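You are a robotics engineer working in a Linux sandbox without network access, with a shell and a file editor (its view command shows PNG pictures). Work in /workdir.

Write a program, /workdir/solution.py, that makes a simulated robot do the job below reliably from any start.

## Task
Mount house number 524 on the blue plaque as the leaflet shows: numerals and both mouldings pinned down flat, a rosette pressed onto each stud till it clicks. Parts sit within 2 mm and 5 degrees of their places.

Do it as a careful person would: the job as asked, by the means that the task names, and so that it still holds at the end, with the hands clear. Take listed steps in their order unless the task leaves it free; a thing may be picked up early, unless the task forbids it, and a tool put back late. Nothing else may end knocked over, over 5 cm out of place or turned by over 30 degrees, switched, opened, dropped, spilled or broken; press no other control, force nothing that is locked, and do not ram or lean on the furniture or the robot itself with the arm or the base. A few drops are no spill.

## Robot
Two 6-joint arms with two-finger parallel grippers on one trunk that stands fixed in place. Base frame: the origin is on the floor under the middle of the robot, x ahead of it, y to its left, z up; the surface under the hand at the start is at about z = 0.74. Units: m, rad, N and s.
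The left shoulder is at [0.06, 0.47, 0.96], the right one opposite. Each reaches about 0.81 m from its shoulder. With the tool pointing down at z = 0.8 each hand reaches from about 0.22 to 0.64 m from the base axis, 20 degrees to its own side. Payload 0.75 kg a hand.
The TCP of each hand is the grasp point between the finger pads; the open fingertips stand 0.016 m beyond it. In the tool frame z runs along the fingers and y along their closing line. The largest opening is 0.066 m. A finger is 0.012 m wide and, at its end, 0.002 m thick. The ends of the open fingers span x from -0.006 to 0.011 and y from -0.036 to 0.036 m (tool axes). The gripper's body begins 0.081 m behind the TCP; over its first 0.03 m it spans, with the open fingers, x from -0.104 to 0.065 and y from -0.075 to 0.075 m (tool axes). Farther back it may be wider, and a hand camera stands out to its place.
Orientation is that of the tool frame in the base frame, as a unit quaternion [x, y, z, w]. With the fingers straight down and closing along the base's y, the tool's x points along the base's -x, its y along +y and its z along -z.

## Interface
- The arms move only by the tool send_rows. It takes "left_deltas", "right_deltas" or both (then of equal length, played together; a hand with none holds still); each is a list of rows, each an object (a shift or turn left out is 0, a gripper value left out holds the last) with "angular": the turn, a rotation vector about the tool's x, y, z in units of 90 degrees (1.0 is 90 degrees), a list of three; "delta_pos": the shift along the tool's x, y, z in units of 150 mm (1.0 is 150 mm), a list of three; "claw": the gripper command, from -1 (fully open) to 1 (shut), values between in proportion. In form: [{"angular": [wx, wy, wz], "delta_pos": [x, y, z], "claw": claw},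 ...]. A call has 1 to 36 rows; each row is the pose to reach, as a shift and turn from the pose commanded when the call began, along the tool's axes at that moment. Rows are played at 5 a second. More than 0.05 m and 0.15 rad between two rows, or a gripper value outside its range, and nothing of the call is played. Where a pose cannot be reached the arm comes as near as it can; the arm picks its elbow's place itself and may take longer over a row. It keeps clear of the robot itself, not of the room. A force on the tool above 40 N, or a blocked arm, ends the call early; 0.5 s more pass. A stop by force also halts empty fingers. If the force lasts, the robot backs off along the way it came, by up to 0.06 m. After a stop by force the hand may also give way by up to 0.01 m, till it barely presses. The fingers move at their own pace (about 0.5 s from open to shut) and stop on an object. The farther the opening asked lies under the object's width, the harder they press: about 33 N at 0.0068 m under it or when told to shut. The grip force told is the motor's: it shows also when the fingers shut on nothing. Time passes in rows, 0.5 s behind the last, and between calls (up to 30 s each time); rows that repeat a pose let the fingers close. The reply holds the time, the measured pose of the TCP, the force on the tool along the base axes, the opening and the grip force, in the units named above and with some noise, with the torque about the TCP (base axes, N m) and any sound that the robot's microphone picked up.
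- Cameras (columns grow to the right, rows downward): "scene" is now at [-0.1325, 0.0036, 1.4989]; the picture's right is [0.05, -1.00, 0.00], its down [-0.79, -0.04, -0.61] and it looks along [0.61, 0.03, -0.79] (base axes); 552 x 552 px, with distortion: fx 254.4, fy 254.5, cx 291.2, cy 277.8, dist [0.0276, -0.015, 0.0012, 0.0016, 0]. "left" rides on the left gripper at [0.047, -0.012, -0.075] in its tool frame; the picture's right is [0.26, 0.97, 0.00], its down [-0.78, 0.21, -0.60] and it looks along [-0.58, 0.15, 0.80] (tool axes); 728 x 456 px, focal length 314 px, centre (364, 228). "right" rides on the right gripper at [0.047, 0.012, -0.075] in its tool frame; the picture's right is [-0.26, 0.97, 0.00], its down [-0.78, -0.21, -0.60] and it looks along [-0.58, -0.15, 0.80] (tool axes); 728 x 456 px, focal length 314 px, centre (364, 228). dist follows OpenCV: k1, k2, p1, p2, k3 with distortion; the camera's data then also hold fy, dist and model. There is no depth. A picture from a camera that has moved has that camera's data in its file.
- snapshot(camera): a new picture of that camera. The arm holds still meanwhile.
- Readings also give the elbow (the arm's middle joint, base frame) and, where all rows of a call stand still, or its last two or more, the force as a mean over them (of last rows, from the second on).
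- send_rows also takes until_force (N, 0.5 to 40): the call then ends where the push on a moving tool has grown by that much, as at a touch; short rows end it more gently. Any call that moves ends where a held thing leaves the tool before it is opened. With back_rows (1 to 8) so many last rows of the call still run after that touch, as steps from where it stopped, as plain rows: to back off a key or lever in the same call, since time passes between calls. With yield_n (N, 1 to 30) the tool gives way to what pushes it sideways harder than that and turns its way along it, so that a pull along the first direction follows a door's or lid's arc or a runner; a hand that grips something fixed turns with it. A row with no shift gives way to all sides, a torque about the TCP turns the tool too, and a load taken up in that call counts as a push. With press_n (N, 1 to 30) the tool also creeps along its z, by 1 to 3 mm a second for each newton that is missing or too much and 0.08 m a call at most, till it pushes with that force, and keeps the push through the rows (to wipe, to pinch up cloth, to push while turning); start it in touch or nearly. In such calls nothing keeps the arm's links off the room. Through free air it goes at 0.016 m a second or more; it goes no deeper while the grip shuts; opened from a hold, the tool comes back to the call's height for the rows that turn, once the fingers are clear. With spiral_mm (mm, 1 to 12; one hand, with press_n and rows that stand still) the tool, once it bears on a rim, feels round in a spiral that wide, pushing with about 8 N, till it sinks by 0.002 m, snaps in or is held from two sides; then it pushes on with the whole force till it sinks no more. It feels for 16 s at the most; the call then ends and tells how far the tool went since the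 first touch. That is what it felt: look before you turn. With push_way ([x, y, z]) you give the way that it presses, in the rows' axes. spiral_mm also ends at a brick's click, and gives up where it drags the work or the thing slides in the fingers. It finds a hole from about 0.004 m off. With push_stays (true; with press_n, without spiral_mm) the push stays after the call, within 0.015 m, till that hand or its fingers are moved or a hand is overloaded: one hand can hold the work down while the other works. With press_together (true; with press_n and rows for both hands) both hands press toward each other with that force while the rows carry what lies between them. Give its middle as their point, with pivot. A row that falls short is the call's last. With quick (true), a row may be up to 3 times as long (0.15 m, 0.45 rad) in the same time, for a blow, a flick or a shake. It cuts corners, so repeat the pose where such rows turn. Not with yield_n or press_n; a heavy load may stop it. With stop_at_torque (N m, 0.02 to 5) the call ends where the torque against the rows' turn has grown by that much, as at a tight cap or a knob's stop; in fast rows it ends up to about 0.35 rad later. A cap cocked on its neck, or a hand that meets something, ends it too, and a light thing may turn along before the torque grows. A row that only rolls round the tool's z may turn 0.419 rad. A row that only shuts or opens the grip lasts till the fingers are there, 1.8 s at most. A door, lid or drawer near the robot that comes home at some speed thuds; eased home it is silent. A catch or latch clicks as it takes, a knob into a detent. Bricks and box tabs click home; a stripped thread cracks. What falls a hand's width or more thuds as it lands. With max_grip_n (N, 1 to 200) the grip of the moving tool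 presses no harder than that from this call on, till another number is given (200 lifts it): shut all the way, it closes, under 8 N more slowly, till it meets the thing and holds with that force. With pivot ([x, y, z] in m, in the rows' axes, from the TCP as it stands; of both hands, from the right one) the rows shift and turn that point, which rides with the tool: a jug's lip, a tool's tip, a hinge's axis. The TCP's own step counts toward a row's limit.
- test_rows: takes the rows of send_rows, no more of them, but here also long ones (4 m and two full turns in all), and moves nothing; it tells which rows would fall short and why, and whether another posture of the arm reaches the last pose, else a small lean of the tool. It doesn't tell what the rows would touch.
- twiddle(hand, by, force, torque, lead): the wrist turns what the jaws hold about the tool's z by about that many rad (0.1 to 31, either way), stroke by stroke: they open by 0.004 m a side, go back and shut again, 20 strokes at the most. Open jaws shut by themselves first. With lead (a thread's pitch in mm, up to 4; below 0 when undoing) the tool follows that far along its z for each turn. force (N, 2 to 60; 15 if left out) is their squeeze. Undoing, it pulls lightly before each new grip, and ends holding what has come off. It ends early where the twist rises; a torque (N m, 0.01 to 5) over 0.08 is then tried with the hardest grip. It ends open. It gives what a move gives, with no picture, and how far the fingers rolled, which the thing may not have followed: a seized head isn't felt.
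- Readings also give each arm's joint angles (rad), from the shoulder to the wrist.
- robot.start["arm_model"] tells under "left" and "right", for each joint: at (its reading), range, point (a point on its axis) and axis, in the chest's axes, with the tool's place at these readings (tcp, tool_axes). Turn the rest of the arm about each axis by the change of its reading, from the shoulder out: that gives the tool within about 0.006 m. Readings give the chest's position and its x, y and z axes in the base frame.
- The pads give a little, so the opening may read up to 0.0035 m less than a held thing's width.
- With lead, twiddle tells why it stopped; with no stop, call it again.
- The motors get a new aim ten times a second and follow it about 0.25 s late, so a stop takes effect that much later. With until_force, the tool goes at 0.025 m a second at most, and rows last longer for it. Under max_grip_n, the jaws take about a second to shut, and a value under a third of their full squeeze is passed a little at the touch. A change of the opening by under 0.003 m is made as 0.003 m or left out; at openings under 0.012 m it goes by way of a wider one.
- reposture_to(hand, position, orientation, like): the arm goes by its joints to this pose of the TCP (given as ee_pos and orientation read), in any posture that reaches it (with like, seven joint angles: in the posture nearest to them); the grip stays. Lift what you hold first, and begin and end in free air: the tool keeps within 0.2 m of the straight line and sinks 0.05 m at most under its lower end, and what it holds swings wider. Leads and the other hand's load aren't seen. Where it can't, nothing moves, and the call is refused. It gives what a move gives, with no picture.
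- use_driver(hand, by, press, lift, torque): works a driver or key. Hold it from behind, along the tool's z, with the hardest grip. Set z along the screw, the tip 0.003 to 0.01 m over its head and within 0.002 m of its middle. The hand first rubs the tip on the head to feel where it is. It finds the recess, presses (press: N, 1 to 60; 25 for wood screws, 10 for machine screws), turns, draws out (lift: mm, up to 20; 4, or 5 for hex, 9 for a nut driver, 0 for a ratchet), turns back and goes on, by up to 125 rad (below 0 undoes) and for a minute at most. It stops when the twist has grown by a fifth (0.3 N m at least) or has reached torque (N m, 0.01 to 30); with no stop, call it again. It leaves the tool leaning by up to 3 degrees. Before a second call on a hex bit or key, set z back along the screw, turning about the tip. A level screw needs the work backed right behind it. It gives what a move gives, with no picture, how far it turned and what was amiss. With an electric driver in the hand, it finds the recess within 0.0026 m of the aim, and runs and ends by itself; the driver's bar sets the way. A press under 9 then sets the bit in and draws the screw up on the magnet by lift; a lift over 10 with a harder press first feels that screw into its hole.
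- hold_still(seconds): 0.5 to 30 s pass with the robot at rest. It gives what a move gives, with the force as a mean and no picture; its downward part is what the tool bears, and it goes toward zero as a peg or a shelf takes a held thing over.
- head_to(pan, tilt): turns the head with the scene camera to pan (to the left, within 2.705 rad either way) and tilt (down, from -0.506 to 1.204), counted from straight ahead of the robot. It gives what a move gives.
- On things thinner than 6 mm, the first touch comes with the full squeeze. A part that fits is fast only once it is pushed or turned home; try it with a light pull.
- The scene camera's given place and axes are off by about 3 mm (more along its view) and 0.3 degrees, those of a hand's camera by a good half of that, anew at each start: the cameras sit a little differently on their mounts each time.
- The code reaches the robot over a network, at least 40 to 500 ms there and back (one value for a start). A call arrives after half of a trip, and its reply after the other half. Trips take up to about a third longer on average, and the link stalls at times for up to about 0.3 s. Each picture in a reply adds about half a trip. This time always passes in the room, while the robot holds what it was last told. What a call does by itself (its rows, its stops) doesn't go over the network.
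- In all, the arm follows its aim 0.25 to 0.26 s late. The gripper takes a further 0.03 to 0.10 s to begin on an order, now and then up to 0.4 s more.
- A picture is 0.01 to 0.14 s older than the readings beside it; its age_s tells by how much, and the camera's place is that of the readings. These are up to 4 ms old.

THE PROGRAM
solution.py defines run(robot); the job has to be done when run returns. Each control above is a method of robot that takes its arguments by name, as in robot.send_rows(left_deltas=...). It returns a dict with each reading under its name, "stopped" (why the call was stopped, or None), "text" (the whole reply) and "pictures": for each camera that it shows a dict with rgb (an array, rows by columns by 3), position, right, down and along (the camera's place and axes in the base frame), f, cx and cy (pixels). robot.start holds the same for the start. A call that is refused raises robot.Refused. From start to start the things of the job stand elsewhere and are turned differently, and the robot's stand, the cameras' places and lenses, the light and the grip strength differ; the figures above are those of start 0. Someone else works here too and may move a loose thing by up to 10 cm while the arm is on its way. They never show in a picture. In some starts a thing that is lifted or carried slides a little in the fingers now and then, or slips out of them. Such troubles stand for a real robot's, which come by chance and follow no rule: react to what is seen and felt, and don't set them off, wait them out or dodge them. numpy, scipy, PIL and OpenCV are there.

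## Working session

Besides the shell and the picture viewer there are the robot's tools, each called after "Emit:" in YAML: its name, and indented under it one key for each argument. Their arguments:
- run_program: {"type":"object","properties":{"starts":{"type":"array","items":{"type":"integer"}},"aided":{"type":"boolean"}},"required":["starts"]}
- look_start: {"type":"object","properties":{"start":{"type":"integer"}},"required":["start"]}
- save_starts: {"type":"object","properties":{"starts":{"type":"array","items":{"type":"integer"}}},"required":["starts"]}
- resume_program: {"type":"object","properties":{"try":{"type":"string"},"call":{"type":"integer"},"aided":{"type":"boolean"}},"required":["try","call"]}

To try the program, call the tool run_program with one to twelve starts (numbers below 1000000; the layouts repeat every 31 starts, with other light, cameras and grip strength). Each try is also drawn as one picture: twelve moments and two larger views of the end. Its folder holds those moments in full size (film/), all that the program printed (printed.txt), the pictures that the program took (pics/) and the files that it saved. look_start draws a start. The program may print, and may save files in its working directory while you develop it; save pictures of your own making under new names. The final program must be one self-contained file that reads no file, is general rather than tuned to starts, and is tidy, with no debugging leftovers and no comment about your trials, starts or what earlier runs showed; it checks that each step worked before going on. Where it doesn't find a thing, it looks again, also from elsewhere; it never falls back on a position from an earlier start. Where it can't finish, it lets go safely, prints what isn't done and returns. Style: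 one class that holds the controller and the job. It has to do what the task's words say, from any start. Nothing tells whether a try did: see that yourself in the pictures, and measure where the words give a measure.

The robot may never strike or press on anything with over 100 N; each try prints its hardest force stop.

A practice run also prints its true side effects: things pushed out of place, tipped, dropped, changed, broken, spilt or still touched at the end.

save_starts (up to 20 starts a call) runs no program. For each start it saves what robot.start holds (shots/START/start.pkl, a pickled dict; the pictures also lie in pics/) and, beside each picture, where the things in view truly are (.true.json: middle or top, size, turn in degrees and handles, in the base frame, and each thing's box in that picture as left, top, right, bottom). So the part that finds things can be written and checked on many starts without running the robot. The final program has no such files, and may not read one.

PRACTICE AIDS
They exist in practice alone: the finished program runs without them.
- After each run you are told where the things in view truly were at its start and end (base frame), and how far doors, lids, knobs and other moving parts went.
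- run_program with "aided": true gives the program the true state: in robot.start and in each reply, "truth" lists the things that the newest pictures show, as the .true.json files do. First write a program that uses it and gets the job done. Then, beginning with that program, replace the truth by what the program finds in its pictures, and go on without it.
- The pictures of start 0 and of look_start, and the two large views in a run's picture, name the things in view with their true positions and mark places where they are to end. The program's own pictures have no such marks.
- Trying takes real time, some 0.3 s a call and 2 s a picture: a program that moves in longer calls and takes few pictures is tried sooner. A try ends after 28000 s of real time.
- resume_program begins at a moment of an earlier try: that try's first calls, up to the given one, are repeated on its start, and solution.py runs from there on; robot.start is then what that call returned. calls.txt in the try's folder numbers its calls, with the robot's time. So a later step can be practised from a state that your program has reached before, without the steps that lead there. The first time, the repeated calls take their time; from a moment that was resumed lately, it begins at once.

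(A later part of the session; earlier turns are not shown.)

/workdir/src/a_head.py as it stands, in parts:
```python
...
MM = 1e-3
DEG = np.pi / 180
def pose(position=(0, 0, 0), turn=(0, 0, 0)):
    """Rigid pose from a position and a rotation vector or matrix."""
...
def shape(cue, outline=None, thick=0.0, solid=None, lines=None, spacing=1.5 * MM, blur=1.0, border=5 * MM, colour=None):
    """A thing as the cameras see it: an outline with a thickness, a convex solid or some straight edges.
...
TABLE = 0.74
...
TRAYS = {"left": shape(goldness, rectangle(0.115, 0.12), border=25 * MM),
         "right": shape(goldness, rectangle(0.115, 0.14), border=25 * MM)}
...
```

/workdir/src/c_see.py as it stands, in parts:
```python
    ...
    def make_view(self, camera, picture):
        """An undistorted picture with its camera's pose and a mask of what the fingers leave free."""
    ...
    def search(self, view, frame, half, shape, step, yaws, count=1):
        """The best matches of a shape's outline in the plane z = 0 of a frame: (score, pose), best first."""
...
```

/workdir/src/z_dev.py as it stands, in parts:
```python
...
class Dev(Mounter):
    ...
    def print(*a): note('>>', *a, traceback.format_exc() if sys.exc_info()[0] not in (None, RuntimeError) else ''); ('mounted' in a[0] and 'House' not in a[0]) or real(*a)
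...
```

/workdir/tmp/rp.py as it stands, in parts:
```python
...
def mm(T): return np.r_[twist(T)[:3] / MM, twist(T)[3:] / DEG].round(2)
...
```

View /workdir/tmp/m.png

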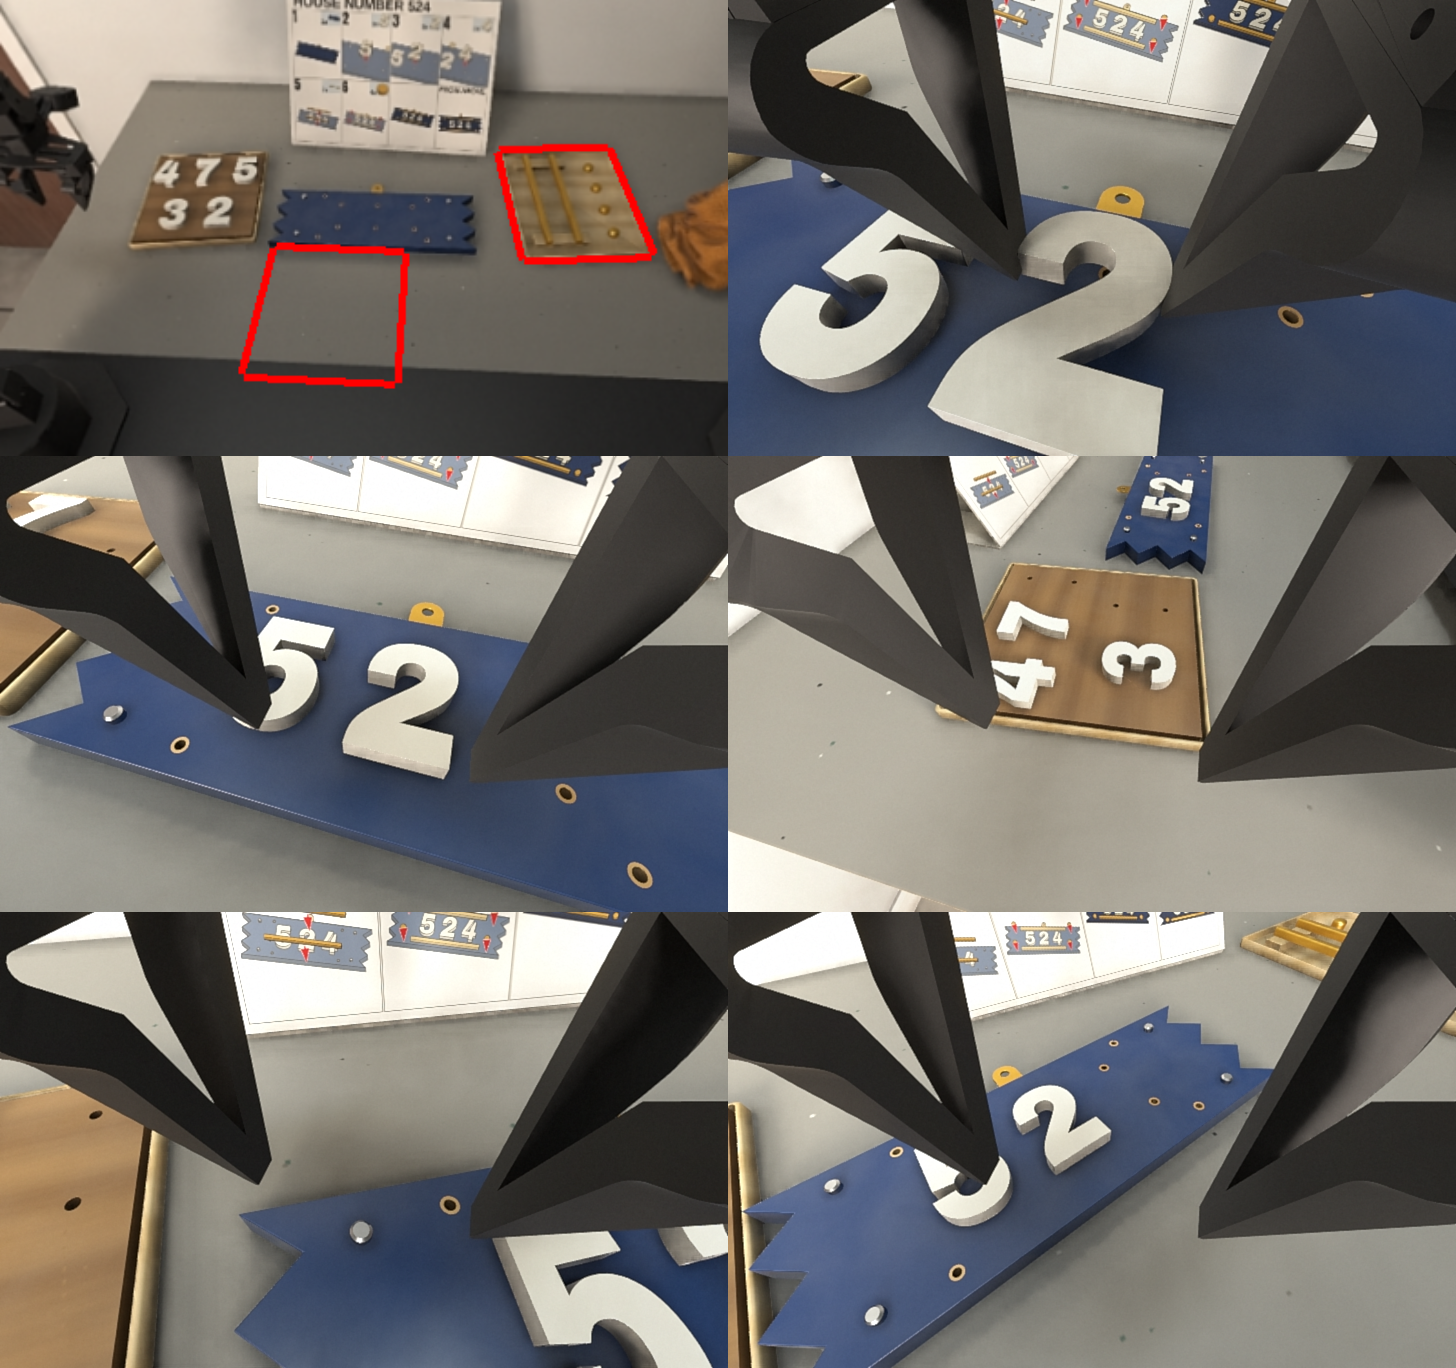

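```bash
cd /workdir/tmp; ls ../shots | tr '\n' ' '; echo; python3 - <<'E'
import json,glob
f=sorted(glob.glob('/workdir/shots/3/pics/*scene*.true.json'))[0]; j=json.load(open(f)); print(f,str(j)[:500])
E
cat > t17.py <<'E'
from rp import *
import os
def pic(f):
    p=json.load(open(f[:-3]+'json')); p['rgb']=cv2.imread(f)[:,:,::-1].copy(); return p
class M(Mounter):
    def __init__(s): s.arms={}
m=M()
truth={}
for f in glob.glob('/workdir/shots/*/pics/*.true.json'):
    s=int(f.split('/')[3]); j=json.load(open(f)); j=j if isinstance(j,list) else j.get('things',j)
    for t in j:
        if t['name'] in('numeral tray','trim tray'): truth[s%31,'left' if t['name'][0]=='n' else 'right']=(np.array(t['centre'][:2]),t['yaw'])
views=[]
for d in sorted(glob.glob('/workdir/runs/0[23][0-9]_start*')):
    if int(os.path.basename(d)[:3])<25: continue
    fs=sorted(glob.glob(d+'/pics/*_scene.png'),key=lambda f:int(os.path.basename(f).split('_')[0])); s=int(d.split('start')[1])
    for f in fs[1:3]: views.append((os.path.basename(d),s,m.make_view('scene',pic(f))))
def test(name,colour,show=True):
    out=[]
    for d,s,v in views:
        for hand,y in (('left',.47),('right',-.47)):
            sh=shape(colour,TRAYS[hand].outline,border=25*MM)
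            ms=m.search(v,pose((0.52,0.75*y,TABLE+0.012)),(0.3,0.3),sh,5*MM,np.arange(0,180,5)*DEG,3)
            t=truth.get((s%31,hand))
            if t is None: continue
            e=[np.linalg.norm(f[:2,3]-t[0]) for _,f in ms]
            good=max([a for (a,_),x in zip(ms,e) if x<0.04],default=0); bad=max([a for (a,_),x in zip(ms,e) if x>=0.04],default=0)
            out.append((hand=='right',good,bad,e[0]))
            if show and good-bad<0.1: print('  ',d,hand,round(good,2),round(bad,2),[mm(f)[[0,1,5]] for _,f in ms[:2]])
    o=np.array(out)
    for h in (0,1):
        k=o[o[:,0]==h]; print(name,'LR'[h],len(k),'good min/med',k[:,1].min().round(2),np.median(k[:,1]).round(2),'bad max',k[:,2].max().round(2),'margin min',(k[:,1]-k[:,2]).min().round(2),'err95/max mm',(np.percentile(k[:,3],[95,100])/MM).round(0))
if __name__=='__main__':
    print(len(truth),len(views))
    test('old',goldness)
E
time python3 t17.py
```

```text
0 1 10 11 12 13 14 15 16 17 18 19 2 20 21 22 23 24 25 26 27 28 29 3 30 31 32 33 34 35 36 37 38 39 4 5 6 7 8 9 
/workdir/shots/3/pics/000_scene.true.json {'time_s': 0.0, 'things': [{'name': 'blue house plaque', 'centre': [0.521, 0.086, 0.752], 'size': [0.38, 0.154, 0.024], 'yaw': -90.0, 'tilt': 0, 'foot_top_z': [0.74, 0.764], 'box': [202, 235, 323, 274]}, {'name': 'numeral five', 'centre': [0.622, 0.357, 0.755], 'size': [0.047, 0.068, 0.02], 'yaw': -84.0, 'tilt': 0, 'foot_top_z': [0.745, 0.765], 'box': [180, 222, 195, 238]}, {'name': 'numeral two', 'centre': [0.508, 0.381, 0.755], 'size': [0.047, 0.068, 0.02], 'yaw': -84.0, 'tilt': 0, 'foot_top_z
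50 88
   028_start14 left 0.52 0.52 [array([510. , 642.5, 130. ]), array([525. , 307.5,  65. ])]
   029_start17 left 0.6 0.54 [array([510. , 257.5,  65. ]), array([540. , 632.5,  90. ])]
   030_start17 left 0.6 0.54 [array([510. , 257.5,  65. ]), array([540. , 632.5,  90. ])]
   032_start17 left 0.6 0.54 [array([510. , 257.5,  65. ]), array([540. , 632.5,  90. ])]
   033_start29 left 0.61 0.52 [array([510. , 297.5,  65. ]), array([495. , 627.5, 140. ])]
   034_start45 left 0.59 0.53 [array([515. , 307.5,  65. ]), array([490. , 642.5, 130. ])]
   035_start29 left 0.61 0.52 [array([510. , 297.5,  65. ]), array([495. , 627.5, 140. ])]
   036_start29 left 0.61 0.52 [array([510. , 297.5,  65. ]), array([495. , 627.5, 140. ])]
   037_start48 left 0.58 0.54 [array([515. , 262.5,  65. ]), array([495. , 642.5, 130. ])]
   039_start60 left 0.57 0.52 [array([515. , 297.5,  65. ]), array([500. , 647.5, 130. ])]
   039_start68 left 0.58 0.52 [array([500. , 387.5,  90. ]), array([300. , 147.5,  70. ])]
old L 58 good min/med 0.49 0.6 bad max 0.55 margin min -0.01 err95/max mm [ 14. 335.]
old R 85 good min/med 0.66 0.74 bad max 0.58 margin min 0.13 err95/max mm [15. 18.]
real	0m12.339s
user	0m12.103s
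sys	0m0.390s
```

```bash
cd /workdir; cat mk.sh; wc -l src/*.py; md5sum solution.py; cat src/a_head.py
```

```text
#!/bin/bash
# mk.sh [final | extra files]
cd /workdir; cat src/a_head.py src/b_arm.py src/c_see.py src/d_job.py > main.py
if [ "$1" = final ]; then cp main.py solution.py; else cat main.py src/z_dev.py "$@" > solution.py; fi
python3 -c "import ast;ast.parse(open('solution.py').read())"; python3 -m pyflakes main.py 2>/dev/null
   289 src/a_head.py
   311 src/b_arm.py
   425 src/c_see.py
   769 src/d_job.py
    89 src/z_dev.py
  1883 total
126aa337e1084e33916d37a9dfa4a0f0  solution.py
"""Mounts house number 524 on the blue plaque: three numerals, two mouldings, four rosettes.

The arms read their own pose only roughly, so every reach ends on what the hand's camera sees. The plaque, whose
shape is known, also serves to learn each arm's errors. Where a place on it is out of easy reach, the plaque is first
drawn nearer by one of its studs.
"""
from types import SimpleNamespace

import cv2
import numpy as np
from scipy import fft, ndimage
from scipy.spatial.transform import Rotation

MM = 1e-3
DEG = np.pi / 180


def pose(position=(0, 0, 0), turn=(0, 0, 0)):
    """Rigid pose from a position and a rotation vector or matrix."""
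    out = np.eye(4)
    turn = np.array(turn, float)
    out[:3, :3] = turn if turn.ndim == 2 else cv2.Rodrigues(turn)[0]
    out[:3, 3] = position
    return out


def flat(x, y, z, yaw):
    """Level pose, or an array of them."""
    x, y, z, yaw = np.broadcast_arrays(x, y, z, yaw)
    out = np.tile(np.eye(4), x.shape + (1, 1))
    out[..., 0, 0] = out[..., 1, 1] = np.cos(yaw)
    out[..., 1, 0], out[..., 0, 1] = np.sin(yaw), -np.sin(yaw)
    out[..., :3, 3] = np.stack([x, y, z], -1)
    return out


def inverse(frame):
    return np.linalg.inv(frame)


def twist(frame):
    """Position and rotation vector of a pose, as six numbers."""
    return np.r_[frame[:3, 3], Rotation.from_matrix(frame[:3, :3]).as_rotvec()]


def adjoint(frame):
    """Turns a small motion given in a frame into the same motion given in its parent."""
    out = np.zeros((6, 6))
    out[:3, :3] = out[3:, 3:] = frame[:3, :3]
    out[:3, 3:] = np.cross(frame[:3, 3], frame[:3, :3].T).T
    return out


def doubt(millimetres, degrees, frame=np.eye(4)):
    """Covariance of a pose whose shifts and turns are unsure by so much along the axes of a frame."""
    sizes = np.r_[np.ones(3) * millimetres * MM, np.ones(3) * degrees * DEG]
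    return adjoint(frame) @ np.diag(sizes ** 2) @ adjoint(frame).T


def nudged(frame, step):
    return frame @ pose(step[:3], step[3:])


def raised(frame, height):
    return pose((0, 0, height)) @ frame


def heading(frame):
    return np.arctan2(frame[..., 1, 0], frame[..., 0, 0])


def carry(frame, points):
    """Points given in a frame, or in each of an array of frames, as its parent sees them."""
    if np.ndim(points) == 1:
        return frame[..., :3, :3] @ points + frame[..., :3, 3]
    return points @ np.swapaxes(frame[..., :3, :3], -1, -2) + frame[..., None, :3, 3]


def unit(vectors):
    return vectors / np.maximum(np.linalg.norm(vectors, axis=-1, keepdims=True), 1e-12)


def at_height(points, z):
    return np.c_[points, np.full(len(points), z)]


def wrap(angle):
    return (angle + np.pi) % (2 * np.pi) - np.pi


def circle(radius):
    angles = np.arange(0, 360, 15) * DEG
    return radius * np.c_[np.cos(angles), np.sin(angles)]


def rectangle(half_length, half_width):
    return np.array([(-1, -1), (1, -1), (1, 1), (-1, 1)]) * (half_length, half_width)


def lathed(*profile):
    """Points on a round body with the given radii and heights in millimetres."""
    return np.vstack([at_height(circle(radius), z) for radius, z in profile]) * MM


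def whiteness(rgb):
    return np.log(rgb.min(-1) + 12)


def darkness(rgb):
    return -np.log(rgb.max(-1) + 12)


def goldness(rgb):
    return np.log((rgb[..., 0] + 12) / (rgb[..., 2] + 12))


def blueness(rgb):
    return -goldness(rgb)


def deep_blue(rgb):
    """Blueness that is blind to the other colours and closes over mounted parts."""
    return ndimage.grey_closing(np.clip(blueness(rgb), 0, 0.45), 7)


def glare(rgb):
    return np.clip((rgb[..., 0] - 238) / 15, 0, 1)


def lustre(rgb, trust=1.0):
    """Goldness that is the same for all shades of the metal and does not fade in a highlight."""
    return np.minimum(goldness(rgb) + 0.6 * trust * glare(rgb), 0.95)


def sheen(rgb):
    """Lustre along lines, in which a highlight does not count if the ground at the line's outer end glares as well."""
    return lustre(rgb, 1 - glare(rgb[:, -6:]).max(1, keepdims=True))


def deep_gold(rgb):
    """Goldness that is blind to wood against the table."""
    return np.clip(goldness(rgb), 0.6, 1.1)


def steeliness(rgb):
    """How much the greys along lines stand out from the colour at each line's outer end."""
    return np.linalg.norm(np.log((rgb + 12) / (rgb[:, -1:] + 12)), axis=-1) * np.clip(2.5 - 10 * np.abs(goldness(rgb)), 0, 1)


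def shape(cue, outline=None, thick=0.0, solid=None, lines=None, spacing=1.5 * MM, blur=1.0, border=5 * MM, colour=None):
    """A thing as the cameras see it: an outline with a thickness, a convex solid or some straight edges.

    The cue falls across its edges; it is searched for by its colour.
    """
    return SimpleNamespace(cue=cue, colour=colour or cue, outline=outline, thick=thick, solid=solid, lines=lines,
                           spacing=spacing, blur=blur, border=border)


# The robot. Points of the hand are in the tool's frame.
JOINTS = [0, 1, 3, 4, 5, 6]
STIFFNESS = np.array([45, 160, 170, 115, 115, 115])
PLAY = np.array([1.0, 15.3, 7.0, 1.5, 3.8, 2.2]) * 1e-3
SLIGHT = np.array([0.4, 0.6, 0.8, 2.0, 1.5, 2.0]) * 1e-3
TOUCH = 12.0
FULL_OPEN = 0.066
TIP = np.array([2.3, 0, 16.5]) * MM
WRIST = np.array([0, 0, -0.2])
PALM = at_height(rectangle(0.085, 0.075) - (0.02, 0), -0.081)
BLADE = np.array([(7.5, 0.5, 17.5), (8, 2.5, 17.5), (-2.2, 0.5, 17.6), (-2.2, 2, 17.6), (-30, 8, -60), (-30, 27, -60),
                  (13.8, 17.2, -14), (16, 27, -40), (19, 6, -38), (18, 8, -60)]) * MM
BLADE_EDGES = np.array([[(12.72, 14.36, -8), (8.25, 2.83, 16)], [(6, 0.49, 17.47), (-1.49, 0.49, 17.61)],
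                        [(-4.07, 0.98, 12), (-17.32, 4.6, -25)]]) * MM
KNUCKLE = np.array([(x, y, z) for x, z in ((14, -37), (21, -39), (25.5, -44), (25, -51), (19, -58), (15, -66), (0, -66))
                    for y in (2.2 - 0.1 * z, 27)]) * MM
FINGER_BALLS = np.array([(2.5, 2, 14, 5.5), (1.5, 4, 6, 7.5), (0.5, 7, -4, 9.5), (-0.5, 10, -16, 14),
                         (-2, 14, -32, 19), (-5, 17, -55, 25)]) * MM
PALM_BALLS = np.array([(x, y, -115, 50) for x in (-65, -20, 25) for y in (-35, 35)] + [(47, 0, -80, 35), (0, 0, -190, 60)]) * MM
STAND_OFF = 0.07
FINGERS_DOWN = pose(turn=np.diag([-1.0, 1, -1]))


def pointing(point, yaw, lean=0.0):
    """Tool pose with the fingertips at a point, closing across the yaw and leaning along it."""
    return flat(*point, yaw) @ pose(turn=(0, -lean, 0)) @ FINGERS_DOWN @ pose(-TIP)


# The table, and the plaque in its own frame: x to the right along its face, y up towards the hanger.
TABLE = 0.74
TABLE_FREE = (0.2, 0.73)
TRAY_FLOOR = TABLE + 4 * MM
CRUISE = TABLE + 0.07
FACE = TABLE + 18.9 * MM
BOARD = np.array([(s * (189.6 - 25.9 * (i % 2)), s * 21.8 * (i - 3)) for s in (1, -1) for i in range(7)]) * MM
HANGER = np.array([0, 77, -17]) * MM
RIM = at_height(np.vstack([BOARD, [(0, 0.09)], [(x, y) for x in np.linspace(-0.16, 0.16, 11) for y in (-0.066, 0.066)]]), 0)
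RINGS = at_height(np.array([(-100, 51), (100, 51), (-100, -51), (100, -51), (-66, 29.85), (-66, -26),
                            (4, 29.7), (4, -26), (70.6, 29.85), (76.1, -26)]), 0.4) * MM
STUDS = at_height(rectangle(140, 46), 0) * MM
STUD_WIDTH = 8.4 * MM
DRAG_RADIUS = 0.175
PLAQUE = shape(blueness, BOARD, 18.4 * MM, spacing=4 * MM, blur=2.0, border=20 * MM, colour=deep_blue)
STUD = shape(goldness, solid=lathed((3.15, 5.5), (4.4, 3.3)), blur=2.0)
TRAYS = {"left": shape(goldness, rectangle(0.115, 0.12), border=25 * MM),
         "right": shape(goldness, rectangle(0.115, 0.14), border=25 * MM)}


# The parts. Each has its origin in the middle of its top. Their sides mirror what is round them, so a part may
# show with or without them: that is its other shape. Marks on its underside tell how a fallen part lies.
THICK = 10 * MM
LEANS = np.array([-24, -16, -8, 0, 8, 16, 24, 32, 40]) * DEG


def grips(width, middle, depth, yaws, side=(0, 0, 0), leans=LEANS):
    """Tool poses in a part's frame, each with the part's width, that close on it from one side.

    The fingertips go so deep beyond a middle; leaning ones do so with their lower corner.
    """
    slants = [pointing(np.array([2 * np.sin(lean), 0, 4.8 * abs(np.sin(lean)) - depth]) * MM, 0, lean) for lean in leans]
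    return [(flat(*np.multiply(middle, MM), yaw * DEG) @ pose(turn=np.multiply(side, DEG)) @ slant, width * MM)
            for yaw in yaws for slant in slants]


def make_part(usual_grips, other_grips, **traits):
    tools, widths = (np.array(column) for column in zip(*usual_grips, *other_grips))
    return SimpleNamespace(grips=tools, widths=widths, usual=np.arange(len(tools)) < len(usual_grips),
                           from_above=tools[:, 2, 2] < -0.7, **traits)


def numeral(waists, pins, corners):
    """A numeral from the widths and middles of two places to grip it, its pins and its outline."""
    outline = np.reshape(corners, (-1, 2)) * MM
    across = [grips(width, (x, y, -5), 3.2, (-90, 90), (0, side, 0)) for side in (0, 180) for width, x, y in waists]
    by_faces = [grips(9.6, (0, waists[0][2], -5), -13, (-90, 90), (side, 0, 0)) for side in (-90, 90)]
    return make_part(
        across[0], sum(across[1:] + by_faces, []), hand="left", margins=(20 * MM, 20 * MM),
        shape=shape(whiteness, outline), other_shape=shape(whiteness, outline, THICK), marks=[],
        body=np.vstack([at_height(outline, z) for z in (0, -THICK)]), pins=at_height(np.array(pins), -20) * MM,
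        turns=np.zeros(1), rest=TABLE + 24.5 * MM, attitudes=[(0, 0, 0)],
        loose=((3, 1.5, 3), (1.5, 5, 2.5)), rocking=(3, 2, 1), entry=10 * MM, snaps=False)


FIVE = numeral([(46, 0, -12), (38.5, 0, 26)], [(4, 29.85), (4, -26)], [
    (-21.2, -3.4), (-8.5, -5.6), (-6.4, -2.7), (-3.7, -1), (0.8, -0.6), (4.2, -2), (6.5, -4.9), (7.7, -9.1),
    (7.4, -13.7), (5.9, -17.3), (3.2, -19.7), (-0.3, -20.6), (-4.1, -20), (-6.9, -18.2), (-8.8, -15.1), (-9.5, -11.2),
    (-23.7, -11.2), (-22.8, -18.7), (-19.8, -25.3), (-14.4, -30.5), (-7.4, -33.3), (1.4, -34.1), (8.2, -33.2),
    (14.7, -30), (19.7, -24.7), (22.7, -18.4), (23.7, -11.2), (23, -3.4), (20.6, 2.9), (16.3, 8.1), (10.7, 11.1),
    (4.7, 12), (-0.5, 11.4), (-4.8, 9.6), (-7.4, 7.6), (-6.7, 17.4), (19.5, 17.5), (19.5, 34), (-18.8, 34.1)])
TWO = numeral([(46, 0, 12), (46, 0, -26)], [(4, 29.7), (4, -26)], [
    (23.6, -34.2), (23.6, -17.6), (-1.2, -17.6), (4, -13.4), (9.8, -8.7), (15.9, -3.1), (19.6, 1.7), (22.2, 7.1),
    (23.1, 13.7), (22.3, 20.3), (19.3, 26.5), (14.2, 31), (7.9, 33.5), (1.2, 34.2), (-6.2, 33.6), (-12.8, 31.3),
    (-18, 27.4), (-21.7, 21.6), (-23.3, 15.3), (-23.4, 9.1), (-8.5, 9.2), (-8.4, 13.5), (-7, 17), (-4.6, 19.4),
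    (-0.9, 20.3), (2.9, 19.7), (5.3, 17.6), (6.7, 14.3), (5.9, 10.1), (3.3, 6.5), (-2.3, 0.8), (-9.6, -6), (-16.6, -13),
    (-20.4, -18), (-22.6, -22.4), (-23.5, -27.1), (-23.6, -34.2)])
FOUR = numeral([(46, 0, -12.8), (30, 0.9, 21)], [(0.6, 29.85), (6.1, -26)], [
    (-11.7, 23.7), (-15.1, 13.5), (-19, 3.5), (-23.6, -5.9), (-23.5, -20.4), (1.8, -20.4), (1.8, -34.1), (16.3, -34.1),
    (16.3, -20.5), (23.6, -20.4), (23.5, -6.1), (16.3, -6), (16.3, 27.6), (9.8, 27.6), (8.1, 22), (5.2, 14.8),
    (1.8, 7.7), (1.7, -5.9), (-12.9, -6), (-6.3, 4), (-1.4, 13), (2.3, 21.2), (4.7, 27.9), (6.1, 34.1), (-9, 34)])
BAR = np.array([(x, side * y, z) for x in np.linspace(-115, 115, 11) for side in (1, -1)
                for y, z in ((4.3, 0), (5.35, -0.45), (5.8, -1.5), (5.8, -10))]) * MM
MOULDING = make_part(
    grips(11.2, (0, 0, -5), 3.2, (0, 180)),
    sum((grips(9.6 if side % 180 else 11.2, (x, 0, -5), 3.2, (0, 180), (side, 0, 0))
         for side in (0, 90, 180, 270) for x in (-40, 0, 40) if side or x), []),
    hand="right", margins=(25 * MM, 9 * MM),
    shape=shape(sheen, rectangle(0.115, 0.006), solid=BAR, blur=2.0, border=8 * MM, colour=deep_gold),
    other_shape=shape(sheen, solid=BAR[BAR[:, 2] > -2 * MM], blur=2.0),
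    marks=[shape(steeliness, solid=lathed((2, -10), (2, -20)) + (x, 0, 0), spacing=1 * MM) for x in (-0.1, 0.1)],
    body=BAR, pins=np.array([(-100, 0, -20), (100, 0, -20)]) * MM, turns=np.array([0, np.pi]), rest=TABLE + 24.5 * MM,
    attitudes=[(roll, 0, 0) for roll in (0, 90, 180, 270)],
    loose=((0.6, 0.5, 1), (0.3, 2, 0.4)), rocking=(0.3, 2, 1), entry=10 * MM, snaps=False)
CAP = lathed((9.9, -12), (9.9, -3.4), (8, -1.06), (4, -0.4), (0.1, 0))
ROSETTE = make_part(
    grips(19, (0, 0, -7), 4, range(0, 360, 30), leans=LEANS[3:]),
    sum((grips(19, (0, 0, -7), 4, range(0, 360, 30), (0, side, 0), LEANS[3:]) for side in (90, 180, 270)), []),
    hand="right", margins=(25 * MM, 15 * MM),
    shape=shape(goldness, circle(0.0105), solid=CAP, spacing=1 * MM, blur=1.5, colour=deep_gold), other_shape=None,
    marks=[shape(darkness, solid=lathed((4.9, -12)), spacing=1 * MM)],
    body=CAP, pins=np.array([(0, 0, -12)]) * MM, turns=np.arange(0, 360, 30) * DEG, rest=TABLE + 16 * MM,
    attitudes=[(0, 0, 0), (180, 0, 0)] + list(at_height(circle(90)[::2], 0)),
    loose=((2, 0.7, 2), (0.5, 3, 0.5)), rocking=(0.5, 0.5, 1), entry=5.5 * MM, snaps=True)

# The leaflet's steps, in its order: name, part, and its place on the plaque in millimetres.
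STEPS = [("numeral 5", FIVE, (-70, 0, 10.9)), ("numeral 2", TWO, (0, 0, 10.9)), ("numeral 4", FOUR, (70, 0, 10.9)),
         ("upper moulding", MOULDING, (0, 51, 10.9)), ("lower moulding", MOULDING, (0, -51, 10.9)),
         ("upper left rosette", ROSETTE, (-140, 46, 12)), ("upper right rosette", ROSETTE, (140, 46, 12)),
         ("lower left rosette", ROSETTE, (-140, -46, 12)), ("lower right rosette", ROSETTE, (140, -46, 12))]
FEELERS = np.array([(0, 0), (0, 0), (0, 0), (1.5, 0), (-1.5, 0), (0, 1.5), (0, -1.5), (3, 0), (-3, 0)]) * MM
```

```bash
cd /workdir; cat src/b_arm.py
```

```text
class Mounter:
    """The controller and the job. A check that fails raises RuntimeError, and the step is begun anew."""

    def __init__(self, robot):
        self.robot = robot
        self.troubles = (RuntimeError, ValueError, cv2.error, robot.Refused)
        self.now = robot.start
        self.arms = {hand: self.describe_arm(hand) for hand in ("left", "right")}
        # Ten error terms for each arm, then the plaque's x, y and yaw, with their covariance.
        self.state = np.zeros(23)
        self.spread = np.diag(np.r_[[0.05] * 6, [0.03] * 4, [0.05] * 6, [0.03] * 4, 1, 1, 1] ** 2)
        self.steps = [SimpleNamespace(name=name, part=part, seat=pose(np.array(place) * MM), arm=self.arms[part.hand],
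                                      done=False, found=None, last_seen=None, fallen=False, setbacks=0)
                      for name, part, place in STEPS]
        self.trays = {}
        self.missed_grips = []
        self.snapped = False

    # ------------------------------------------------------------------ kinematics

    def describe_arm(self, hand):
        model, chest, picture = self.now["arm_model"][hand], np.array(self.now["chest position"]), self.now["pictures"][hand]
        arm = SimpleNamespace(
            hand=hand, at=np.array(model["at"])[JOINTS], limits=np.array(model["range"])[JOINTS],
            points=np.array(model["point"])[JOINTS] + chest, axes=unit(np.array(model["axis"])[JOINTS]),
            home=pose(model["tcp"] + chest, Rotation.from_matrix(np.array(model["tool_axes"]).T).as_matrix()),
            slot=slice(0, 10) if hand == "left" else slice(10, 20), play=PLAY.copy(), bias=np.zeros(6),
            first_picture=picture, load=None, parked=False, aloft=False, in_step=False, calibrated=False)
        arm.shoulder = arm.points[1]
        arm.command = arm.at.copy()
        arm.mount = arm.told_mount = inverse(self.read_tool(arm)) @ self.told_camera(picture)
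        return arm

    def partner(self, arm):
        return self.arms["right" if arm.hand == "left" else "left"]

    @staticmethod
    def forward(arm, q):
        """Tool pose and Jacobian for joint angles."""
        frame, axes, points = np.eye(4), np.empty((6, 3)), np.empty((6, 3))
        for i in range(6):
            axes[i], points[i] = frame[:3, :3] @ arm.axes[i], carry(frame, arm.points[i])
            joint = pose(turn=arm.axes[i] * (q[i] - arm.at[i]))
            joint[:3, 3] = arm.points[i] - joint[:3, :3] @ arm.points[i]
            frame = frame @ joint
        frame = frame @ arm.home
        return frame, np.vstack([np.cross(axes, frame[:3, 3] - points).T, axes.T])

    @staticmethod
    def pose_error(goal, frame):
        return np.r_[goal[:3, 3] - frame[:3, 3], twist(goal @ inverse(frame))[3:]]

    @staticmethod
    def rough_joints(arm, tools):
        """Joint angles for tool poses in closed form, with the elbow up and the wrist bent forwards."""
        wrist = carry(tools, WRIST) - arm.shoulder
        reach, azimuth = np.linalg.norm(wrist, axis=-1), np.arctan2(wrist[..., 1], wrist[..., 0])
        rise, fold = np.arcsin(wrist[..., 2] / reach), np.arccos(np.minimum(reach / 0.606, 1))
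        dip = Rotation.from_rotvec(np.outer(fold - rise, (0, 1, 0))).as_matrix().reshape(*np.shape(rise), 3, 3)
        turn = np.swapaxes(flat(0, 0, 0, azimuth)[..., :3, :3] @ dip, -1, -2) @ tools[..., :3, :3]
        side = np.sign(arm.axes[0, 2])
        return np.stack([side * azimuth, 1.373 - rise - fold, 2 * fold + 0.198,
                         side * np.arctan2(turn[..., 1, 2], -turn[..., 2, 2]), np.arccos(np.clip(turn[..., 0, 2], -1, 1)),
                         side * np.arctan2(turn[..., 0, 1], -turn[..., 0, 0])], -1)

    def solve(self, arm, goal, q):
        """Joint angles near q that put the tool at the goal, or None."""
        q = np.array(q, float)
        for _ in range(40):
            frame, jacobian = self.forward(arm, q)
            error = self.pose_error(goal, frame)
            if np.abs(error).max() < 1e-6:
                return q
            step = np.linalg.solve(jacobian.T @ jacobian + 1e-6 * np.eye(6), jacobian.T @ error)
            q += step * min(1, 0.4 / np.abs(step).max())
        return None

    def bend(self, arm, q, state=None):
        """How far the true joint angles lie from the ones that are read: offsets, and sag under gravity."""
        terms = (self.state if state is None else state)[arm.slot]
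        frame, jacobian = self.forward(arm, q)
        lever = jacobian[2] - 0.12 * np.cross(jacobian[3:].T, frame[:3, 2])[:, 2]
        return terms[:6] + np.r_[0, terms[6:], 0] * lever

    def true_tool(self, arm, q=None, state=None):
        q = self.joints(arm) if q is None else q
        return self.forward(arm, q + self.bend(arm, q, state))[0]

    def read_tool(self, arm):
        turn = Rotation.from_quat(self.now[arm.hand + "_orientation"]).as_matrix()
        return pose(self.now[arm.hand + "_ee_pos"], turn)

    def joints(self, arm):
        """The joint readings, sharpened by the finer reading of the tool's place."""
        q = np.array(self.now[arm.hand + "_joint angles"])[JOINTS]
        frame, jacobian = self.forward(arm, q)
        weighted = jacobian.T / np.r_[[1e-4] * 3, [8e-4] * 3] ** 2
        miss = self.pose_error(self.read_tool(arm), frame)
        return q + np.linalg.solve(weighted @ jacobian + np.eye(6) / 6e-4 ** 2, weighted @ miss)

    def gap(self, arm):
        return self.now[arm.hand + "_finger_gap"]

    def push(self, arm):
        return self.now[arm.hand + "_contact_force"][2]

    @staticmethod
    def distance(arm, frames):
        """How far from an arm's shoulder poses lie over the table."""
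        return np.linalg.norm(frames[..., :2, 3] - arm.shoulder[:2], axis=-1)

    def posture(self, arm, goal, near=None):
        """Joint readings at which the tool is truly at the goal, or None if that is out of reach."""
        if not 0.2 < np.linalg.norm(carry(goal, WRIST) - arm.shoulder) < 0.602:
            return None
        q = self.solve(arm, goal, self.rough_joints(arm, goal) if near is None else near + self.bend(arm, near))
        if q is None:
            return None
        q -= self.bend(arm, q - self.bend(arm, q))
        if near is None:
            q[5] = wrap(q[5])
        inside = np.all(q > arm.limits[:, 0] + 0.03) and np.all(q < arm.limits[:, 1] - 0.03)
        return q if inside and q[2] > 0.15 else None

    @staticmethod
    def strain(arm, tools):
        """How awkward tool poses are for an arm: near 0 is easy, infinite is not to be tried."""
        wrist = carry(tools, WRIST) - arm.shoulder
        reach, ahead = np.linalg.norm(wrist, axis=-1), wrist[..., 0] + arm.shoulder[0]
        roll = np.abs(wrap(np.arctan2(wrist[..., 1], wrist[..., 0]) - heading(tools) + np.pi))
        lean = np.arccos(np.clip(-tools[..., 2, 2], -1, 1))
        palm = carry(tools, PALM)
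        excess = ((reach - 0.55) / 0.035, (0.43 - reach) / 0.06, (0.26 - ahead) / 0.04, lean / 0.35, roll / 5,
                  (palm[..., 0].max(-1) - TABLE_FREE[1]) / 0.02)
        allowed = ((reach < 0.587) & (ahead > 0.2) & (roll < 2.75) & (tools[..., 0, 3] > TABLE_FREE[0] + 0.03)
                   & (palm[..., 2].min(-1) > TABLE + 0.035))
        return np.where(allowed, sum(np.maximum(each, 0) ** 2 for each in excess), np.inf)

    def strain_aloft(self, arm, tools):
        """The same for poses in free air, in which the tool may point any way."""
        wrist = carry(tools, WRIST)
        forearm_roll, bend, roll = np.abs(np.moveaxis(self.rough_joints(arm, tools)[..., 3:], -1, 0))
        reach = np.linalg.norm(wrist - arm.shoulder, axis=-1)
        excess = ((reach - 0.52) / 0.03, (0.42 - reach) / 0.06, (0.28 - wrist[..., 0]) / 0.04,
                  (0.9 - bend) / 0.25, (bend - 1.6) / 0.25, forearm_roll / 1.3, roll / 2.5)
        allowed = ((reach < 0.57) & (wrist[..., 0] > 0.23) & (wrist[..., 1] * np.sign(arm.shoulder[1]) > 0.02)
                   & (forearm_roll < 2.4) & (roll < 2.7) & (carry(tools, PALM_BALLS[:, :3])[..., 2].min(-1) > TABLE + 0.12))
        return np.where(allowed, sum(np.maximum(each, 0) ** 2 for each in excess), np.inf)

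    # ------------------------------------------------------------------ motion

    def droop(self, arm, q):
        """The middle of the band in which friction holds each joint, as reading less command."""
        return arm.bias - np.array([0, 0.041, 0.029, 0, 0, 0]) * self.forward(arm, q)[1][2]

    def rows_needed(self, arm, start, end):
        step = self.pose_error(self.forward(arm, end)[0], self.forward(arm, start)[0])
        return 1 + int(max(np.linalg.norm(step[:3]) / 0.04, np.linalg.norm(step[3:]) / 0.13))

    def send(self, arm, commands, opening=None):
        """Plays joint commands as rows, with more rows put in where a step is too long for one."""
        arm.parked = False
        legs = zip([arm.command, *commands[:-1]], commands)
        commands = [q for start, end in legs for q in np.linspace(start, end, self.rows_needed(arm, start, end) + 1)[1:]]
        for first in range(0, len(commands), 26):
            origin, rows = inverse(self.forward(arm, arm.command)[0]), []
            for q in commands[first:first + 26]:
                step = twist(origin @ self.forward(arm, q)[0])
                rows.append({"delta_pos": (step[:3] / 0.15).tolist(), "angular": (step[3:] / (np.pi / 2)).tolist()})
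                if opening is not None:
                    rows[-1]["claw"] = float(np.clip(1 - 2 * opening / FULL_OPEN, -1, 1))
            self.now = self.robot.send_rows(**{arm.hand + "_deltas": rows})
            arm.command = np.array(q)
            self.snapped |= any(line.startswith("heard") and "snap" in line for line in self.now["text"].splitlines())
            if self.now["stopped"] or "out of reach" in self.now["text"]:
                arm.command, arm.in_step = self.joints(arm), False
                raise RuntimeError(self.now["stopped"] or "a row was out of reach")

    def get_in_step(self, arm):
        """Gives the arm an absolute command, from which its rows can count again."""
        q = self.joints(arm)
        arm.command, arm.in_step = q - self.droop(arm, q), True
        frame = self.forward(arm, arm.command)[0]
        self.now = self.robot.reposture_to(
            hand=arm.hand, position=frame[:3, 3].tolist(), orientation=Rotation.from_matrix(frame[:3, :3]).as_quat().tolist(),
            like=list(self.now[arm.hand + "_joint angles"]))

    def follow(self, arm, path, ease=False, learn=False, opening=None, force=0.0):
        """Leads the joints along a path, each command ahead by the joint's play, and learns that play from where they stop.

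        With a force, the soft joints are also strained so that the tool bears straight down.
        """
        start = last = self.joints(arm)
        way, commands = np.zeros(6), []
        if ease:
            way = np.sign(path[-1] - start) * (np.abs(path[-1] - start) > SLIGHT)
            commands.append((arm.command + start - self.droop(arm, start) + way * arm.play) / 2)
        for q in path:
            going = np.abs(q - last) > SLIGHT
            way, last = np.where(going, np.sign(q - last), way), np.where(going, q, last)
            commands.append(q - self.droop(arm, q) + way * arm.play)
        strain = force * self.forward(arm, start)[1][2] / STIFFNESS
        if force:
            commands.insert(0, (arm.command + commands[0] + strain) / 2)
        self.send(arm, np.array(commands + commands[-1:]) - strain, opening)
        if learn:
            miss = np.clip(path[-1] - self.joints(arm), -0.008, 0.008) * np.abs(way)
            arm.bias -= 0.15 * miss
            arm.play = np.maximum(arm.play + 0.06 * way * miss, 0)

    def route(self, arm, q, goal, stride):
        """Joint angles that take the wrist straight to a goal and turn the tool about the upright, so that a load stays level."""
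        end = self.posture(arm, goal)
        if end is None:
            raise RuntimeError("out of reach")
        start = self.true_tool(arm, q)
        by_joints = np.sign(arm.axes[0, 2]) * ((end - q)[0] - (end - q)[5])
        swing = by_joints + wrap(heading(goal) - heading(start) - by_joints)
        rest = twist(inverse(start) @ flat(0, 0, 0, -swing) @ goal)[3:]
        wrist = carry(start, WRIST)
        shift = carry(goal, WRIST) - wrist
        length = max(np.linalg.norm(shift), np.linalg.norm(goal[:3, 3] - start[:3, 3]))
        count = int(np.ceil(max(length / stride, np.hypot(swing, np.linalg.norm(rest)) / 0.1, 1)))
        path = []
        for share in np.arange(1, count + 1) / count:
            frame = flat(0, 0, 0, share * swing) @ start @ pose(turn=share * rest)
            frame[:3, 3] += wrist + share * shift - carry(frame, WRIST)
            frame[2, 3] = start[2, 3] + share * (goal[2, 3] - start[2, 3])
            path.append(self.posture(arm, frame, path[-1] if path else q))
            if path[-1] is None:
                count = int(np.ceil(max(np.abs(end - q).sum() / 0.08, count)))
                return list(np.linspace(q, end, count + 1)[1:])
        return path

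    def move(self, arm, *goals, stride=0.025, **manner):
        """Takes the tool through true poses."""
        path = [self.joints(arm)]
        for goal in goals:
            path += self.route(arm, path[-1], goal, stride)
        self.follow(arm, path[1:], **manner)

    def creep(self, arm, goal, learn=True):
        """A short, slow move, which the sticky joints follow best."""
        self.move(arm, goal, stride=2.5 * MM, ease=True, learn=learn)

    def sink_to(self, arm, goal):
        """Where friction has stopped the tool above a pose, asks the joints for more than is missing."""
        if self.true_tool(arm)[2, 3] > goal[2, 3] + 1.5 * MM and self.push(arm) < TOUCH:
            q = self.joints(arm)
            self.follow(arm, [q + 1.6 * (self.route(arm, q, goal, 1.0)[-1] - q)], ease=True)

    def relax(self, arm):
        """Takes the tension out of the arm where it stands."""
        self.follow(arm, [self.joints(arm)])

    def set_fingers(self, arm, opening):
        self.send(arm, [arm.command] * 4, opening)

    @staticmethod
    def tip_height(tool):
        return carry(tool, TIP)[2]

    def glide(self, arm, goal, stride=0.06, **manner):
        """Takes the tool to a true pose in free air, with each joint going its shortest way in steps of so many radians."""
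        start, end = self.joints(arm), self.posture(arm, goal)
        if end is None:
            raise RuntimeError("out of reach")
        self.follow(arm, list(np.linspace(start, end, 2 + int(np.abs(end - start).max() / stride))[1:]), **manner)

    def rise(self, arm):
        """Lifts the hand straight up to cruising height, slowly at first. From beside the other hand, it backs away instead."""
        here = self.true_tool(arm)
        missing = CRUISE - self.tip_height(here)
        if arm.aloft:
            if np.linalg.norm((here - self.true_tool(self.partner(arm)))[:3, 3]) < 0.14:
                self.glide(arm, here @ pose((0, 0, -STAND_OFF)), 0.02, ease=True)
            self.glide(arm, self.parking(arm))
            arm.aloft = False
        elif missing > 0.012:
            start = self.joints(arm)
            try:
                path = self.route(arm, start, raised(here, min(missing, 0.018)), 0.004)
                path += self.route(arm, path[-1], raised(here, missing), 0.015)
            except RuntimeError:
                path = list(np.linspace(start, start - [0, missing / 0.5, 0, 0, 0, 0], 8)[1:])
            self.follow(arm, path, ease=True)
        q = self.joints(arm)
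        if not arm.in_step or np.any(np.abs(q - arm.command - self.droop(arm, q)) > arm.play + 0.025):
            self.get_in_step(arm)

    def travel(self, arm, goal):
        """Goes to a pose at cruising height or above, with the other arm out of the way."""
        self.park(self.partner(arm))
        self.fly(arm, goal)

    def fly(self, arm, goal):
        self.rise(arm)
        above = raised(goal, max(CRUISE - self.tip_height(goal), 0))
        self.move(arm, above, opening=None if arm.load else FULL_OPEN)
        if above[2, 3] > goal[2, 3] + 2 * MM:
            self.move(arm, goal, stride=0.006, ease=True, learn=True)

    @staticmethod
    def parking(arm):
        return pointing((0.38, 1.15 * arm.shoulder[1], TABLE + (0.11 if arm.load else 0.17)), 0)

    def park(self, arm):
        if not arm.parked:
            self.fly(arm, self.parking(arm))
            arm.parked = True
```

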